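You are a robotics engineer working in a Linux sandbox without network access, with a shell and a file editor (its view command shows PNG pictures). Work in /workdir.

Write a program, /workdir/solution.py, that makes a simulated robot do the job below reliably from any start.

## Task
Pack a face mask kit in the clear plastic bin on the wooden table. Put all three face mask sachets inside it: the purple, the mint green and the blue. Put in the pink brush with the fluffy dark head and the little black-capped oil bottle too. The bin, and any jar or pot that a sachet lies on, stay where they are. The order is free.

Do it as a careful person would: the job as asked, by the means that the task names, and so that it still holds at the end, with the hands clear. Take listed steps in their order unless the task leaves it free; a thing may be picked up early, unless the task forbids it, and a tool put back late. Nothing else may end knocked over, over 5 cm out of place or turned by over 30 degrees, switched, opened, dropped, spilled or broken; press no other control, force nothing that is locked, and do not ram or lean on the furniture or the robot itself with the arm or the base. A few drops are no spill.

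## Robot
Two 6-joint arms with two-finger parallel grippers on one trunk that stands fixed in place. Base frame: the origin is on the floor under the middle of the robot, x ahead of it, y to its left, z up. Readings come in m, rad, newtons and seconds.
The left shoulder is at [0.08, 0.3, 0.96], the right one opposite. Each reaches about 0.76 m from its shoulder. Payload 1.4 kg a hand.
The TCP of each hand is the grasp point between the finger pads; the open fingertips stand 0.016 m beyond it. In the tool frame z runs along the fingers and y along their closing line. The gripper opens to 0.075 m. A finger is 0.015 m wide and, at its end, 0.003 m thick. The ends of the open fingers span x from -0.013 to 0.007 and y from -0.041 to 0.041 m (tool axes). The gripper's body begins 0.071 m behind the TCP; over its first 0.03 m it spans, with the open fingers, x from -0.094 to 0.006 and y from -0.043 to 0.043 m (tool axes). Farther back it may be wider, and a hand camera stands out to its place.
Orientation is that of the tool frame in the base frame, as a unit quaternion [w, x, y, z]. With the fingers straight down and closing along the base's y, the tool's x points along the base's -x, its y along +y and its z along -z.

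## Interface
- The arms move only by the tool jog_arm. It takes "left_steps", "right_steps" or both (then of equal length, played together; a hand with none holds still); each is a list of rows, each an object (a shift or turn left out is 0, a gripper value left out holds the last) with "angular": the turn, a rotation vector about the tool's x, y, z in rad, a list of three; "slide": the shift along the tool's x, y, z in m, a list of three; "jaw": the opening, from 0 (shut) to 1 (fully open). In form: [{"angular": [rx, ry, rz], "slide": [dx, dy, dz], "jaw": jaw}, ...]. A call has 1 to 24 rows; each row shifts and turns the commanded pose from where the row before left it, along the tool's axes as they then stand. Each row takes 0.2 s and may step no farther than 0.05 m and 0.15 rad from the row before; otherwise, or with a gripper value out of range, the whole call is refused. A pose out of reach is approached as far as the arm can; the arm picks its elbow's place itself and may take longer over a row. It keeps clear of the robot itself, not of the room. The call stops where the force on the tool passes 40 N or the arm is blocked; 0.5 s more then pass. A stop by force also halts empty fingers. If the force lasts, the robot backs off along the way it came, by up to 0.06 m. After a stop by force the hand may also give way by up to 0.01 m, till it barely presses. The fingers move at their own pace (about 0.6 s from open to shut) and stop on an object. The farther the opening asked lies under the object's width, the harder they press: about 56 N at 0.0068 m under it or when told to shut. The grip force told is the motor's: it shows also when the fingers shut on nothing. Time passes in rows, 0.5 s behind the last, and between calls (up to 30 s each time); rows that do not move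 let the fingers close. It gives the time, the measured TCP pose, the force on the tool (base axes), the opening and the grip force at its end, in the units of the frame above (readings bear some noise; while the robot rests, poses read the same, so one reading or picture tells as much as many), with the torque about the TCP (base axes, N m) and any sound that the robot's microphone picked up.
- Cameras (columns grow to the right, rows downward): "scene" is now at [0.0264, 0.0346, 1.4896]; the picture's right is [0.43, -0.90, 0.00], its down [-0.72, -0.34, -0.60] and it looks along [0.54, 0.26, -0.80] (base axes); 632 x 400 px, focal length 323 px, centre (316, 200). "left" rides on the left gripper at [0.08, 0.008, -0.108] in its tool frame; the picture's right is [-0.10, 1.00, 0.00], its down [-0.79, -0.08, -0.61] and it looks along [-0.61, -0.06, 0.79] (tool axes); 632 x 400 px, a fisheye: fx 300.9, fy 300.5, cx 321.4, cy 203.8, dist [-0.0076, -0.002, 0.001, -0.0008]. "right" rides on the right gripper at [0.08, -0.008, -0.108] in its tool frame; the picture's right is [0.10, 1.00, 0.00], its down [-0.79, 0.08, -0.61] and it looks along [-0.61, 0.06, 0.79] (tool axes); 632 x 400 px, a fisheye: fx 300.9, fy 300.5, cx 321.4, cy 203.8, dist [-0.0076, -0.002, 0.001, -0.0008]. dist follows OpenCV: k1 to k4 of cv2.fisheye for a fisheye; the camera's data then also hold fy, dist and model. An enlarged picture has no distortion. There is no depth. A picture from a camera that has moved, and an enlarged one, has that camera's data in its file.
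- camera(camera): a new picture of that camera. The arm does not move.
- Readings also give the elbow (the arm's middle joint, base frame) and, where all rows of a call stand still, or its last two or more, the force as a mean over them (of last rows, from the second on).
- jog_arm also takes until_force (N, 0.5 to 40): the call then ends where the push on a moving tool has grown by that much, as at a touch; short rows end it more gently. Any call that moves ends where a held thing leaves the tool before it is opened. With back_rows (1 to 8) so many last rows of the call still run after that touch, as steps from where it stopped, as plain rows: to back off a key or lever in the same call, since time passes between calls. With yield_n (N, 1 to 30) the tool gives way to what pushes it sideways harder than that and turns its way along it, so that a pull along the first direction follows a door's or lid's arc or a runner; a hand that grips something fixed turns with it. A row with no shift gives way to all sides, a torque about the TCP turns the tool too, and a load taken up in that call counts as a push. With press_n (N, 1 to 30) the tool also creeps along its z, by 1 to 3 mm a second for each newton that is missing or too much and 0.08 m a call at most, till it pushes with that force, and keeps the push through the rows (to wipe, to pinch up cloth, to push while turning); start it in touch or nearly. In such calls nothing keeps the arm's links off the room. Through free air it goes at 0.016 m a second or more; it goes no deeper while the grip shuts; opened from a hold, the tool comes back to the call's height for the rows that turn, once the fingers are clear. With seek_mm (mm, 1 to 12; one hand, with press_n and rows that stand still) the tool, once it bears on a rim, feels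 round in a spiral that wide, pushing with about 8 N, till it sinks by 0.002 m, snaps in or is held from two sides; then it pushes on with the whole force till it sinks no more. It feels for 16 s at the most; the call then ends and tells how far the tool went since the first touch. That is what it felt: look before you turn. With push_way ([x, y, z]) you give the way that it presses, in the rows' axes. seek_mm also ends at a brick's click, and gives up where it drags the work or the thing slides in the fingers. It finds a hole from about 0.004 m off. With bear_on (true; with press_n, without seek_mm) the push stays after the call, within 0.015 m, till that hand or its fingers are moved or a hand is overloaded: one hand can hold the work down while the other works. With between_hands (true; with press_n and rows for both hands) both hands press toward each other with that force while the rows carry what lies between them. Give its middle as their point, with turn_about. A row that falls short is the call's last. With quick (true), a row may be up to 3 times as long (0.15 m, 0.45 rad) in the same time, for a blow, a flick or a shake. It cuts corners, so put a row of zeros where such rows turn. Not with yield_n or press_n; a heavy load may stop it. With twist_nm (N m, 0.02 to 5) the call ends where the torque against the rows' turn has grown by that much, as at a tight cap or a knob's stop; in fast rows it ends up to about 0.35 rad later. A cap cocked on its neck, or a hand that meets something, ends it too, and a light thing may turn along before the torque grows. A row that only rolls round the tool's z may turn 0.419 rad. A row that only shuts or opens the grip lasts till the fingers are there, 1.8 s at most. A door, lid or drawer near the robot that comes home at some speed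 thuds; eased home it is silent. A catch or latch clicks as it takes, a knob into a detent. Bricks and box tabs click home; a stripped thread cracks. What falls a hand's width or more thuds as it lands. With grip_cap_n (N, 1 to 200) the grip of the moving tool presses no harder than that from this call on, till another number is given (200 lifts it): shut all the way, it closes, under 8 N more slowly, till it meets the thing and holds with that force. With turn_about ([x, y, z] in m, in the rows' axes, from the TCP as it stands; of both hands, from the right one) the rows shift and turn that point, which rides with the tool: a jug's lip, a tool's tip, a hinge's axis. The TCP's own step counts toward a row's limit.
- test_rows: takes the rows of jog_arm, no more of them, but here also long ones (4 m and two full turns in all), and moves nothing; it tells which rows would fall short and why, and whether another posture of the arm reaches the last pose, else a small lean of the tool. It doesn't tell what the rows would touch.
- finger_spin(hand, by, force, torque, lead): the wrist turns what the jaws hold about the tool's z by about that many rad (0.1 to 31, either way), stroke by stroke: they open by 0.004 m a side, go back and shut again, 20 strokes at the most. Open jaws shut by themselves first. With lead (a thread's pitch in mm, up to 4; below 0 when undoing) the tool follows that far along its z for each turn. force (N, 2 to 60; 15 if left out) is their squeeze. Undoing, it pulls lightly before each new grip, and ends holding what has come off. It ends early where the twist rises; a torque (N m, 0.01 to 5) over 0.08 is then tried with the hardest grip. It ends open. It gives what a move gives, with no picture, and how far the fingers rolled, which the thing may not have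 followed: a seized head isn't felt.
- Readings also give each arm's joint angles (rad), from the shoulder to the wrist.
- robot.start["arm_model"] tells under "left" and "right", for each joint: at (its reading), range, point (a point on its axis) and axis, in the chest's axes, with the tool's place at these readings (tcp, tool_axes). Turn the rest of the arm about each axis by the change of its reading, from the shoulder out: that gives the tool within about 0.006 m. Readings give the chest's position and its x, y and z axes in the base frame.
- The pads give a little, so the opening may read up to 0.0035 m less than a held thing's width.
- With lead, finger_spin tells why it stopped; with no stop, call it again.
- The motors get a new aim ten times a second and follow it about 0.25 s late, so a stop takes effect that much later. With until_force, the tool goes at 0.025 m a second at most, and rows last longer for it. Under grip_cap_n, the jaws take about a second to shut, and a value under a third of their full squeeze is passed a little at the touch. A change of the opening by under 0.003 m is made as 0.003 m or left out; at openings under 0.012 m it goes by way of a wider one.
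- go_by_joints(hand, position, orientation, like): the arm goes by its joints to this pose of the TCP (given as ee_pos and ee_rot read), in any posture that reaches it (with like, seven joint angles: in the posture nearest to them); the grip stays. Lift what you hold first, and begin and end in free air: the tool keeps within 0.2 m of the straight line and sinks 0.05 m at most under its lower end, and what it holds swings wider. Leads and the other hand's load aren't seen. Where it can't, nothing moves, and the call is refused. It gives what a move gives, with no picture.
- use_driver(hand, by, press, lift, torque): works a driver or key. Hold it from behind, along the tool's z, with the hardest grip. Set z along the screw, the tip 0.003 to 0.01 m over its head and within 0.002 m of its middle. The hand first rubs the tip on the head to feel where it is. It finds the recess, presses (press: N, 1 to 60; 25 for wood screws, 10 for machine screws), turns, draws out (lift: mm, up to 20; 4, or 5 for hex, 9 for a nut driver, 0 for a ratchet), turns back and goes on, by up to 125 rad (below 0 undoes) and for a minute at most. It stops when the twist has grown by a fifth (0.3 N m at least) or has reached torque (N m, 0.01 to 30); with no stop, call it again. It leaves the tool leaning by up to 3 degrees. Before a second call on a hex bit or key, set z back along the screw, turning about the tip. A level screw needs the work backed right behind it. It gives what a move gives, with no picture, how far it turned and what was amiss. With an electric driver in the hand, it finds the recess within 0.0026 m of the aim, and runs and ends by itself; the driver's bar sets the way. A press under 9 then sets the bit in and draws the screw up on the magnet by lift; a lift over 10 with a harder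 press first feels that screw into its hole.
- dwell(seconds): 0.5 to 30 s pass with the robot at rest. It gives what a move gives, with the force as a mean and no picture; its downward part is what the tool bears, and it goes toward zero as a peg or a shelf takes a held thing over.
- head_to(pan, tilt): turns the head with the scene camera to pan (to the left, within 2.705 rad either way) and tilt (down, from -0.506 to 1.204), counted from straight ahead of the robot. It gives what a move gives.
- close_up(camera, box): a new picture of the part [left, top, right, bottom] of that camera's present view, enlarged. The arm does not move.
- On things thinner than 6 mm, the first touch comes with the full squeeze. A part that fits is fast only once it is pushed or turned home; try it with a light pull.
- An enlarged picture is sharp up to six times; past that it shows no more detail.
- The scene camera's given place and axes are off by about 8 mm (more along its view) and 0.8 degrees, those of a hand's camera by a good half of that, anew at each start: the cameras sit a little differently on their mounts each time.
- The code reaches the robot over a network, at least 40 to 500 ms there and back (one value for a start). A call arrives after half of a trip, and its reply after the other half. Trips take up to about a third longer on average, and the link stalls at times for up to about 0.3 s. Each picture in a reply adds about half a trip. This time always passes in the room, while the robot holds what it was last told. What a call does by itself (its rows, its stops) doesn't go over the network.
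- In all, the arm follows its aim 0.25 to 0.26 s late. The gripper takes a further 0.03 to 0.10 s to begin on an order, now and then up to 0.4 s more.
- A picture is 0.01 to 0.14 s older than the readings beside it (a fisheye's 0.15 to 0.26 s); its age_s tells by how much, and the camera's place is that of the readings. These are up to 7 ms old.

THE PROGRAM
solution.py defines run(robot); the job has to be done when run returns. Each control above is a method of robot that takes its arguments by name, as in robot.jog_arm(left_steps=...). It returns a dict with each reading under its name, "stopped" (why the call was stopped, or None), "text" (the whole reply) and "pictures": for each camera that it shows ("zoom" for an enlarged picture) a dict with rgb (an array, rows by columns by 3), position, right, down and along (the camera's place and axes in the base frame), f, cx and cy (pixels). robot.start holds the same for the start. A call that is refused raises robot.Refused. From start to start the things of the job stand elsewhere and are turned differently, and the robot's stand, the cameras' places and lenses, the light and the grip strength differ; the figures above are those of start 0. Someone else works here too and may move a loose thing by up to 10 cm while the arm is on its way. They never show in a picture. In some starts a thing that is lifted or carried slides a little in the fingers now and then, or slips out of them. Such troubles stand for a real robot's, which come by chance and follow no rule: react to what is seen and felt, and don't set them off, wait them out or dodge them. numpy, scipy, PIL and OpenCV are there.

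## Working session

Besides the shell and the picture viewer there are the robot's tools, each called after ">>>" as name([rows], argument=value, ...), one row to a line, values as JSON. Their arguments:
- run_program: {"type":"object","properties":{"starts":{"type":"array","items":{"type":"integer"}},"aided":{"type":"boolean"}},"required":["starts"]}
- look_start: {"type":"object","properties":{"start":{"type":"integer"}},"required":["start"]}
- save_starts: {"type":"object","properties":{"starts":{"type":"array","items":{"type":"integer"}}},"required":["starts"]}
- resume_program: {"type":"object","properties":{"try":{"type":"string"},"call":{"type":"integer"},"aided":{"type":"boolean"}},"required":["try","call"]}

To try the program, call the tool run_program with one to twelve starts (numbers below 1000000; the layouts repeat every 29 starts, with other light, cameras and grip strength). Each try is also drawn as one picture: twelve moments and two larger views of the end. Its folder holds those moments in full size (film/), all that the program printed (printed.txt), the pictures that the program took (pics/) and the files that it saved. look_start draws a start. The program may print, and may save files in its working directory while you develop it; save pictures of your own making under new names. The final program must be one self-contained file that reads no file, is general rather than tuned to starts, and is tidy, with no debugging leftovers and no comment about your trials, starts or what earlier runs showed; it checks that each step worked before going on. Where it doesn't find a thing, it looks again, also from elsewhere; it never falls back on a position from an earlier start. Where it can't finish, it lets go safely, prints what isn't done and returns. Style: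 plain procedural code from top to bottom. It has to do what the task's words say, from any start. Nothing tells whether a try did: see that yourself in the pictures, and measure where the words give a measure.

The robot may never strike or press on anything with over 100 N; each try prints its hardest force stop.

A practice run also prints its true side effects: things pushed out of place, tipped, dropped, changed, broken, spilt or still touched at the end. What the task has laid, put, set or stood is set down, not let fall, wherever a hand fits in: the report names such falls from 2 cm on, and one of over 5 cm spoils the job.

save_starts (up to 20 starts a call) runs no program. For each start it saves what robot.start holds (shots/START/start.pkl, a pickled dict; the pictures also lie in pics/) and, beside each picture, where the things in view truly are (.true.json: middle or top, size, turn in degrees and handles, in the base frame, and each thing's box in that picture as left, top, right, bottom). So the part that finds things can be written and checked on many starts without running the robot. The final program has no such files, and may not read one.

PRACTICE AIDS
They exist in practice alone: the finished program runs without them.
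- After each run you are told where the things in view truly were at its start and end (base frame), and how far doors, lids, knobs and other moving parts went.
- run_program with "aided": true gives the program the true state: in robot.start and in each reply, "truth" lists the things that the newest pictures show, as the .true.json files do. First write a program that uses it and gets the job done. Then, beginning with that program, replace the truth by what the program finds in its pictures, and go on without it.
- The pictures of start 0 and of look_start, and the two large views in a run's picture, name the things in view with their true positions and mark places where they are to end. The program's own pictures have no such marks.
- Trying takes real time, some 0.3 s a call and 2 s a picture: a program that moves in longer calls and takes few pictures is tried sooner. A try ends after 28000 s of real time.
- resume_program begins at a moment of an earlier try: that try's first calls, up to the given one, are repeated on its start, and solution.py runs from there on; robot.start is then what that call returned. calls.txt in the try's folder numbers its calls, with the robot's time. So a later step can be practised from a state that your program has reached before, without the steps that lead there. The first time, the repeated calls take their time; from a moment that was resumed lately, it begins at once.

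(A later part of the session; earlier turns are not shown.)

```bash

def run(robot):
    S.clear()
    S.update(robot=robot, reading=robot.start, things={}, packed=[], cast={}, head_fix=np.zeros(6), calibrated=set(),
             arm_fix={hand: np.zeros(15) for hand in SIDE}, views={hand: [] for hand in SIDE})
    for hand in SIDE:
        tcp, axes = tool(hand)
        straight(hand, tcp + 0.09 * UP, axes, 0.2)
        park(hand)
    aim_head([0.52, 0.12, TABLE])
    calibrate_head({name: find_sachet(name, S["view"], raw=True) for name in TINTS})
    note('things', _fmt(S["things"]))
    middle = np.mean([S["things"][name][:2] for name in TINTS], 0)
    wide = zoom(np.r_[middle[0] - 0.1, middle[1], TABLE], 0.28)
    S["things"]["bin"] = find_bin(wide)
    for name, see in (("brush", see_brush), ("bottle", see_bottle)):
        rough = see(wide)
        S["things"][name] = see(zoom(rough[0], 0.12))
    for hand in ("right", "left"):
        calibrate_arm(hand)
        park(hand)
    for name in list(TINTS) + ["brush", "bottle"]:
        try:
            (pack_sachet if name in TINTS else pack_solid)(name)
        except Failed as failure:
            note('FAILED', name, failure)
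            for hand in SIDE:
                S["robot"].camera(camera=hand)
            for hand in SIDE:
                set_gap(hand, FULL_GAP)
                tcp, axes = tool(hand)
                if tcp[2] < 0.95:
                    straight(hand, tcp + 0.07 * UP, axes)
                park(hand)
            zoom(np.r_[middle[0] - 0.1, middle[1], TABLE], 0.28)
E
cat > build.sh <<'E'
#!/bin/bash
cd /workdir; cat src/*.py > solution.py
[ "$1" = final ] || cat dev/wrap.py >> solution.py
python3 -m py_compile solution.py && wc -l solution.py
E
chmod +x build.sh; ./build.sh
cat > t10.py <<'E'
import glob,time,sys,pickle
for f in sorted(glob.glob('src/*.py')): exec(open(f).read())
np.set_printoptions(precision=4,suppress=True)
for run in ('006_start1','006_start2','006_start6'):
    log=pickle.load(open(f'runs/{run}/log.pkl','rb'))
    S.update(things={},packed=[],cast={},arm_fix={h:np.zeros(15) for h in SIDE},views={h:[] for h in SIDE})
    v=developed(log[1][1]['pictures']['scene'],'scene'); Z=[developed(log[i][1]['pictures']['zoom'],'scene') for i in range(2,8)]
    print([len(sachet_guesses(v,n,0.87)) for n in TINTS]); sg={}
    for n,c in zip(('purple','mint','blue'),Z):
        p,sh,e=fit_sachet(c,n,sachet_guesses(c,n,0.877)[0],0.1); sg[n]=(p,c,e); print(n,p,sh)
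    calibrate_head(sg); print(S['things']['blue'],S['head_fix'])
    Z=[remounted(c,S['head_fix']) for c in Z]; v=remounted(v,S['head_fix'])
    t=time.time(); print(search_bin(v,[0.5,0.1],0.36,np.radians(np.arange(0,180,3))),time.time()-t)
    b=[t for t in log[1][1]['truth'] if 'bin' in t['name']][0]
    print(search_bin(Z[3],b['centre'],0.03,np.radians(b['yaw']+90+np.arange(-11,13,2))),b['centre'],np.radians(b['yaw']+90))
    print(see_brush(Z[4]),see_bottle(Z[5]),'wide',see_brush(v),see_bottle(v),[t['centre'] for t in log[1][1]['truth'] if 'brush' in t['name'] or 'bottle' in t['name']])
    print([len(viewing_postures(h,8,np.random.default_rng(0))) for h in SIDE])
E
python3 t10.py
```

```text
1094 solution.py
[1, 1, 1]
purple [ 0.6103 -0.0431  3.141   0.853 ] 0.9782608695652174
mint [ 0.7119  0.366  -0.0005  0.893 ] 0.9782608695652174
blue [ 0.5321  0.4161 -0.0011  0.851 ] 0.9782608695652174
[ 0.5298  0.4172 -0.0019  0.856 ] [ 0.     -0.0012 -0.0043 -0.0001 -0.0021  0.0016]
(array([0.6282, 0.1479, 1.5139]), array([0.8844, 0.8893, 0.9136, 0.9512], dtype=float32)) 17.78314447402954
(array([0.6267, 0.1468, 1.5159]), array([0.9425, 0.9633, 0.9751, 0.9765], dtype=float32)) [0.627, 0.15, 0.837] 1.5184364492350666
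(array([0.409, 0.495, 0.81 ]), array([ 0.541, -0.841,  0.065])) (array([ 0.4186, -0.0116,  0.8415]), array([0., 0., 1.])) wide (array([0.4052, 0.4968, 0.81  ]), array([ 0.5384, -0.8427,  0.065 ])) (array([ 0.5041, -0.4103,  0.8415]), array([0., 0., 1.])) [[0.408, 0.496, 0.816], [0.42, -0.009, 0.84]]
[8, 8]
[1, 1, 1]
purple [ 0.5518 -0.2326  3.1344  0.8649] 0.9891304347826086
mint [0.6518 0.1752 3.1384 0.9098] 0.967391304347826
blue [0.4734 0.2258 3.1385 0.8666] 0.967391304347826
[0.4728 0.2247 3.1374 0.856 ] [ 0.      0.0016  0.0059 -0.0068  0.0014 -0.0011]
(array([ 0.3871, -0.0348,  3.0771]), array([0.8307, 0.884 , 0.9253, 0.9497], dtype=float32)) 17.798184633255005
(array([ 0.3877, -0.0365, -0.0652]), array([0.232 , 0.9888, 0.9961, 0.9997], dtype=float32)) [0.395, -0.036, 0.837] -0.06981317007977318
(array([0.3546, 0.1301, 0.81  ]), array([-0.9998, -0.0221,  0.065 ])) (array([ 0.3609, -0.2037,  0.8415]), array([0., 0., 1.])) wide (array([0.3592, 0.1286, 0.81  ]), array([-0.9996, -0.0275,  0.065 ])) (array([ 0.4797, -0.4758,  0.8415]), array([0., 0., 1.])) [[0.358, 0.131, 0.816], [0.37, -0.204, 0.84]]
[8, 8]
[1, 1, 1]
purple [ 0.6147 -0.1582  3.1367  0.8653] 0.967391304347826
mint [0.7168 0.2501 0.0022 0.9031] 0.7717391304347826
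blue [0.5381 0.3002 0.0024 0.8588] 0.7717391304347826
[ 0.5306  0.3034 -0.0025  0.856 ] [-0.     -0.0004 -0.0013 -0.0099 -0.0065  0.0048]
(array([0.4618, 0.0354, 0.364 ]), array([0.7707, 0.8443, 0.9244, 0.9861], dtype=float32)) 15.58021855354309
(array([0.4618, 0.0345, 0.365 ]), array([0.7943, 0.9958, 0.9972, 0.9995], dtype=float32)) [0.461, 0.042, 0.837] 0.3665191429188092
(array([0.4041, 0.3248, 0.81  ]), array([0.3503, 0.9366, 0.065 ])) (array([ 0.4195, -0.1251,  0.8415]), array([0., 0., 1.])) wide (array([0.4019, 0.3205, 0.81  ]), array([0.3579, 0.9338, 0.065 ])) (array([ 0.5045, -0.4117,  0.8415]), array([0., 0., 1.])) [[0.401, 0.329, 0.816], [0.42, -0.118, 0.84]]
[8, 8]
```

```bash
cd /workdir && ls && cat build.sh && cat src/10_head.py src/20_geom.py src/30_move.py
```

```text
__pycache__
build.sh
cal.pkl
dev
m.png
m0.png
m1.png
m2.png
mont.py
pics
runs
shots
solution.py
src
start0
summ.py
t.py
t10.py
t2.py
t3.py
t4.py
t5.py
t6.py
t7.py
t8.py
t9.py
#!/bin/bash
cd /workdir; cat src/*.py > solution.py
[ "$1" = final ] || cat dev/wrap.py >> solution.py
python3 -m py_compile solution.py && wc -l solution.py
"""Pack three face mask sachets, a brush and an oil bottle into the clear bin.

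The head camera and both arms are first calibrated on the sachets, whose size is known.
Each sachet is pinched by an overhanging end and draped onto the bin's floor; the brush
is laid on the sachets and the bottle is stood beside it.
"""
import itertools

import cv2
import numpy as np
from scipy.optimize import least_squares, minimize
from scipy.spatial.transform import Rotation

# The things of the job (m).
TABLE = 0.8
SACHET_HALF = (0.079, 0.0575)
SACHET_THICK = 0.005
SACHET_HEIGHTS = (0.856, 0.898)          # lying on a jar, on the pot
SUPPORT_RADIUS = 0.037
BIN_RIM = (0.1012, 0.0718, 0.023)        # half length, half width, corner radius
BIN_FOOT = (0.0942, 0.0638, 0.016)
BIN_TOP = 0.875
BIN_FLOOR = 0.803
BRUSH_HALF = 0.0865
BOTTLE_RADIUS = 0.016
BOTTLE_HEIGHT = 0.083

# The arms (m, rad).
SIDE = {"left": 1.0, "right": -1.0}
LIMITS = np.array([[-2.583, 3.019], [-1.536, 2.059], [0.42, 3.054],
                   [-1.536, 1.536], [0.035, 3.107], [-2.059, 2.059]])
UPPER_ARM, FOREARM, ELBOW_BEND, WRIST, TOOL_Z, TOOL_X = 0.2639, 0.2523, 0.2404, 0.074, 0.1663, 0.0439
PARK = {"left": np.array([-1.3, -0.3, 2.0, 0.6, 1.57, 0.0]),
        "right": np.array([-0.5, -0.3, 2.0, 0.6, 1.57, 0.0])}
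FULL_GAP = 0.075
UP = np.array([0.0, 0.0, 1.0])

# What is known of the robot and the table while the job runs.
S = {}


class Failed(Exception):
    """A step did not work."""


# ---------------------------------------------------------------- geometry

def rot(vector):
    return Rotation.from_rotvec(vector).as_matrix()


def rotvec(matrix):
    return Rotation.from_matrix(matrix).as_rotvec()


def heading(yaw):
    return np.stack([np.cos(yaw), np.sin(yaw), 0.0 * np.asarray(yaw)], -1)


def frame(yaw, pitch=0.0):
    """Axes (ahead, left, up) of a direction that dips by pitch."""
    ahead = heading(yaw) * np.cos(pitch) - UP * np.sin(pitch)
    left = heading(yaw + np.pi / 2)
    return np.column_stack([ahead, left, heading(yaw) * np.sin(pitch) + UP * np.cos(pitch)])


def placed(points, x, y, yaw, z):
    """Points of a flat shape, laid at a place on a level plane."""
    c, s = np.cos(yaw), np.sin(yaw)
    u, v = points[..., 0], points[..., 1]
    return np.stack([x + c * u - s * v, y + s * u + c * v, z + 0.0 * u], -1)


def local(points, x, y, yaw):
    c, s = np.cos(yaw), np.sin(yaw)
    u, v = points[..., 0] - x, points[..., 1] - y
    return c * u + s * v, c * v - s * u


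def outline(half_x, half_y, corner, step=0.005):
    """Points on the straight sides of a rounded rectangle, and their outward normals."""
    points, normals = [], []
    for k, (c, s) in enumerate([(1, 0), (0, 1), (-1, 0), (0, -1)]):
        out, along = (half_y, half_x - corner) if k % 2 else (half_x, half_y - corner)
        t = np.linspace(-along, along, int(2 * along / step) + 1)
        points.append(np.column_stack([out * c - t * s, out * s + t * c]))
        normals.append(np.tile([float(c), float(s)], (len(t), 1)))
    return np.vstack(points), np.vstack(normals)


def rect_distance(u, v, half_x, half_y, corner):
    a, b = np.abs(u) - half_x + corner, np.abs(v) - half_y + corner
    return np.hypot(np.maximum(a, 0), np.maximum(b, 0)) + np.minimum(np.maximum(a, b), 0) - corner


def prism_distance(side, height):
    return np.hypot(np.maximum(side, 0), np.maximum(height, 0)) + np.minimum(np.maximum(side, height), 0)


def segment_distance(points, a, b):
    t = np.clip(((points - a) * (b - a)).sum(-1) / ((b - a) ** 2).sum(-1), 0, 1)
    return np.linalg.norm(points - a - t[..., None] * (b - a), axis=-1)


# ---------------------------------------------------------------- kinematics

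def shoulder(hand):
    return np.array([0.06, 0.3 * SIDE[hand], 0.96])


def chain(hand, q):
    """TCP, tool axes, elbow, wrist and the wrist's yaw axis at joint angles q."""
    side, q = SIDE[hand], np.asarray(q, float)
    out, across = heading(-side * q[..., 0]), heading(np.pi / 2 - side * q[..., 0])

    def link(angle):
        return np.sin(angle)[..., None] * out + np.cos(angle)[..., None] * UP

    elbow = shoulder(hand) + 0.02 * out + UPPER_ARM * link(q[..., 1])
    wrist = elbow + FOREARM * link(q[..., 1] + q[..., 2] - ELBOW_BEND)
    dip = q[..., 1] + q[..., 2] + q[..., 3]
    yaw, roll = (side * (q[..., 4] - np.pi / 2))[..., None], (-side * q[..., 5])[..., None]
    axis = link(dip + np.pi / 2)
    z = np.cos(yaw) * link(dip) + np.sin(yaw) * across
    x = np.cos(roll) * axis + np.sin(roll) * np.cross(z, axis)
    tcp = wrist + WRIST * link(dip) + TOOL_Z * z + TOOL_X * x
    return tcp, np.stack([x, np.cross(z, x), z], -1), elbow, wrist, axis


def true_pose(hand, q):
    """Where the tool really is when the joints read q."""
    fix = S["arm_fix"][hand]
    tcp, axes = chain(hand, q + fix[:6])[:2]
    return tcp + fix[6:9], axes


def solve(hand, tcp, axes):
    """Joint readings that put the tool really at a pose, and their least distance from a limit."""
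    side, fix = SIDE[hand], S["arm_fix"][hand]
    x, z = axes[..., 0], axes[..., 2]
    w = tcp - fix[6:9] - TOOL_Z * z - TOOL_X * x - shoulder(hand)
    turn = np.arctan2(w[..., 1], w[..., 0])
    out, across = heading(turn), heading(turn + np.pi / 2)
    dip = np.arctan2((z * out).sum(-1), z[..., 2])
    r = np.hypot(w[..., 0], w[..., 1]) - 0.02 - WRIST * np.sin(dip)
    h = w[..., 2] - WRIST * np.cos(dip)
    stretch = (r * r + h * h - UPPER_ARM ** 2 - FOREARM ** 2) / (2 * UPPER_ARM * FOREARM)
    bend = np.arccos(np.clip(stretch, -1, 1))
    lift = np.arctan2(r, h) - np.arctan2(FOREARM * np.sin(bend), UPPER_ARM + FOREARM * np.cos(bend))
    pitch = (dip - lift - bend - ELBOW_BEND + np.pi) % (2 * np.pi) - np.pi
    axis = np.cos(dip)[..., None] * out - np.sin(dip)[..., None] * UP
    roll = np.arctan2((np.cross(axis, x) * z).sum(-1), (axis * x).sum(-1))
    yaw = np.arcsin(np.clip((z * across).sum(-1), -1, 1))
    q = np.stack([-side * turn, lift, bend + ELBOW_BEND, pitch, np.pi / 2 + side * yaw, -side * roll], -1) - fix[:6]
    margin = np.minimum(q - LIMITS[:, 0], LIMITS[:, 1] - q).min(-1)
    return q, np.minimum(margin, np.where(np.abs(stretch) > 1, -1.0, 9.0))


# ---------------------------------------------------------------- clearance

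def hand_spheres(gap):
    """The gripper as spheres (x, y, z, radius) in the tool frame."""
    depth = [-0.068, -0.056, -0.047, -0.037, -0.017, 0.0, 0.014]
    width = [-0.098, -0.098, -0.07, -0.054, -0.033, -0.018, -0.008]
    thick = [0.028, 0.028, 0.024, 0.019, 0.008, 0.005, 0.003]
    spheres = []
    for z in np.linspace(-0.066, 0.014, 11):
        far = np.interp(z, depth, width)
        for x, s in itertools.product(np.linspace(far, 0.007, int((0.007 - far) / 0.02) + 2), (1, -1)):
            spheres.append([x, s * (gap / 2 + np.interp(z, depth, thick)), z, 0.0])
    for x, y in itertools.product(np.linspace(-0.088, -0.007, 6), (-0.036, 0.0, 0.036)):
        spheres.append([x, y, -0.084, 0.014])
    spheres += [[-0.045, 0, z, 0.032] for z in (-0.11, -0.13, -0.15, -0.17)]
    spheres += [[x, 0, -0.13, 0.009] for x in (0.0, 0.02, 0.04, 0.06)]
    return np.array(spheres + [[-0.09, 0, -0.108, 0.016], [0.08, 0, -0.122, 0.023]])


def obstacle_distance(points, skip=()):
    """Distance of points from the table and the things on it."""
    z = points[..., 2]
    distance = z - TABLE
    for name, thing in S["things"].items():
        if name in skip:
            continue
        if name == "bin":
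            u, v = local(points, *thing)
            taper = 0.1 * np.clip(BIN_TOP - z, 0, None)
            d = prism_distance(np.abs(rect_distance(u, v, *BIN_RIM) + taper) - 0.002, z - BIN_TOP)
        elif name == "brush" or name == "bottle":
            d = np.min([segment_distance(points, a, b) - r for a, b, r in capsules(name, thing)], 0)
        elif name.endswith("support"):
            side = np.hypot(points[..., 0] - thing[0], points[..., 1] - thing[1]) - SUPPORT_RADIUS
            d = prism_distance(side, z - thing[2])
        else:
            side = rect_distance(*local(points, *thing[:3]), *SACHET_HALF, 0.003)
            d = prism_distance(side, np.abs(z - thing[3]) - 0.003)
        distance = np.minimum(distance, d)
    return distance


def capsules(name, thing):
    """The brush or the bottle, given by its middle and its axis, as capsules."""
    middle, axis = thing
    if name == "brush":
        return [(middle - 0.08 * axis, middle + 0.04 * axis, 0.008),
                (middle + 0.05 * axis, middle + 0.072 * axis, 0.017)]
    return [(middle - 0.028 * axis, middle + 0.028 * axis, BOTTLE_RADIUS)]


def clearance(hand, q, gap, skip=(), tips_free=False):
    """Least distance of the arm from the things, the table and itself, for each row of q."""
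    fix = S["arm_fix"][hand]
    tcp, axes, elbow, wrist, axis = chain(hand, q + fix[:6])
    spheres = hand_spheres(gap)
    if tips_free:
        spheres = spheres[spheres[:, 2] < -0.005]
    points = tcp[..., None, :] + np.einsum("...ij,kj->...ki", axes, spheres[:, :3])
    knuckle = tcp - TOOL_Z * axes[..., 2] - TOOL_X * axes[..., 0]
    links = np.stack([knuckle - 0.04 * axis, (knuckle + wrist) / 2, wrist, (2 * wrist + elbow) / 3], -2)
    radii = np.r_[spheres[:, 3], 0.038, 0.04, 0.048, 0.042]
    room = (obstacle_distance(np.concatenate([points, links], -2) + fix[6:9], skip) - radii).min(-1)
    foot = shoulder(hand)
    own = np.minimum(segment_distance(points[..., -12:, :], foot, elbow[..., None, :]) - 0.05,
                     segment_distance(points[..., -12:, :], foot, foot - 0.12 * UP) - 0.07)
    return np.minimum(room, (own - spheres[-12:, 3]).min(-1))


def rate(hand, tcp, axes, gap, skip=(), tips_free=False):
    """For candidate paths (one a row): their least clearance and least joint margin."""
    q, margin = solve(hand, tcp, axes)
    margin = margin.min(1)
    margin[np.abs(np.diff(q, axis=1)).max((1, 2), initial=0) > 1.2] = -1
    room = np.full(len(q), -1.0)
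    good = np.flatnonzero(margin > 0.02)
    for part in np.array_split(good, len(good) // 100 + 1):
        if len(part):
            room[part] = clearance(hand, q[part], gap, skip, tips_free).min(1)
    return room, margin


def tightness(room, margin):
    """The cost of a small clearance or joint margin."""
    cost = 3 * np.clip(1 - room / 0.014, 0, None) ** 2 + 1.5 * np.clip(1 - margin / 0.2, 0, None) ** 2
    return np.where((room > 0.002) & (margin > 0.02), cost, np.inf)


# ---------------------------------------------------------------- moving

def joints(hand):
    return np.delete(S["reading"][hand + "_joint angles"], 2)


def tool(hand):
    return true_pose(hand, joints(hand))


def gap_of(hand):
    return S["reading"][hand + "_finger_gap"]


def jog(hand, rows, **options):
    """Play rows on one arm; raises Failed where the robot stops them."""
    for i in range(0, len(rows), 24):
        try:
            S["reading"] = S["robot"].jog_arm(**{hand + "_steps": rows[i:i + 24]}, **options)
        except S["robot"].Refused as refusal:
            raise Failed(f"a move was refused: {refusal}")
        if S["reading"]["stopped"]:
            raise Failed(S["reading"]["stopped"])


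def set_gap(hand, gap):
    jog(hand, [{"jaw": float(np.clip(gap / FULL_GAP, 0, 1))}])


def follow(hand, q, speed, **options):
    """Move along a dense list of joint readings, easing in and out."""
    tcp, axes = chain(hand, q)[:2]
    shift = np.linalg.norm(np.diff(tcp, axis=0), axis=1)
    turn = np.linalg.norm(rotvec(axes[:-1].transpose(0, 2, 1) @ axes[1:]), axis=1)
    length = np.r_[0, np.cumsum(np.maximum(shift / (0.2 * speed), turn / 0.125) + 1e-9)]
    pace = np.ones(int(np.ceil(length[-1])))
    if len(pace) > 3:
        pace = np.r_[0.3, 0.7, pace[2:], 0.7, 0.3]
    marks = np.r_[0, np.cumsum(pace)] * length[-1] / pace.sum()
    tcp, axes = chain(hand, np.column_stack([np.interp(marks, length, joint) for joint in q.T]))[:2]
    jog(hand, [{"slide": (a.T @ (p1 - p0)).tolist(), "angular": rotvec(a.T @ b).tolist()}
               for p0, p1, a, b in zip(tcp, tcp[1:], axes, axes[1:])], **options)


def straight(hand, tcps, axes, speed=0.1, **options):
    """Move the tool on straight lines through true poses."""
    poses = [tool(hand)] + list(zip(np.reshape(tcps, (-1, 3)), np.reshape(axes, (-1, 3, 3))))
    t = np.linspace(0, 1, 21)[1:, None]
    path = [joints(hand)[None]]
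    for (p0, a), (p1, b) in zip(poses, poses[1:]):
        path.append(solve(hand, p0 + t * (p1 - p0), a @ rot(t * rotvec(a.T @ b)))[0])
    path = np.clip(np.vstack(path), LIMITS[:, 0] - 0.02, LIMITS[:, 1] + 0.02)
    if np.abs(np.diff(path, axis=0)).max() > 0.4:
        raise Failed("no straight way there")
    follow(hand, path, speed, **options)


def settle(hand, tcp, axes, within=0.002):
    """Take out what the soft joints have left between the tool and its aim."""
    for _ in range(3):
        at, turned = tool(hand)
        if np.linalg.norm(at - tcp) < within and np.linalg.norm(rotvec(turned.T @ axes)) < 0.02:
            break
        straight(hand, tcp, axes)


def load_points(tcp, axes, load):
    """Points of a carried thing in the room; a sachet's free part droops."""
    if load["name"] not in TINTS:
        return tcp[:, None] + np.einsum("nij,kj->nki", axes, load["points"])
    skew, sign, offset = load["grip"]
    held = axes @ pinch_axes(skew, sign).T
    along, across, face = held[..., 0], held[..., 1], held[..., 2]
    droop = 0.47 * np.arctan2(-face[:, 2], -along[:, 2])
    angle = droop[:, None, None] * (1 - (1 - (np.arange(8) + 0.5) / 8) ** 3)[:, None]
    line = np.cumsum(np.cos(angle) * along[:, None] + np.sin(angle) * face[:, None], 1) * FREE_LENGTH / 8
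    return np.concatenate([tcp[:, None] + line + (v - offset) * across[:, None]
                           for v in np.linspace(-SACHET_HALF[1], SACHET_HALF[1], 5)], 1)


def swing(hand, goal, load=None, room=0.03):
    """Go to joint readings on an arc that is high enough to clear everything."""
    start = joints(hand)
    t = np.linspace(0, 1, 41)[:, None]
    gap = gap_of(hand)
    best = (-np.inf, None)
    for rise in np.arange(0, 0.9, 0.06):
        bump = rise * np.minimum(1, 2 * np.sin(np.pi * t)) * np.array([0, 1, 0, 0, 0, 0])
        path = start + (goal - start) * t - bump
        free = clearance(hand, path, gap)
        if load:
            free = np.minimum(free, obstacle_distance(load_points(*true_pose(hand, path), load)).min(1))
        wanted = np.minimum(np.minimum(free[0] + 0.15 * t[:, 0], free[-1] + 0.15 * (1 - t[:, 0])), room)
        best = max(best, ((free - wanted).min() - 0.002 * rise, path), key=lambda option: option[0])
        if best[0] > -0.004:
            break
    follow(hand, best[1], 0.13 if load else 0.22)


def park(hand):
    """Fold the arm to its side, out of the head camera's way."""
    if np.abs(joints(hand) - PARK[hand]).max() > 0.1:
        swing(hand, PARK[hand])
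```

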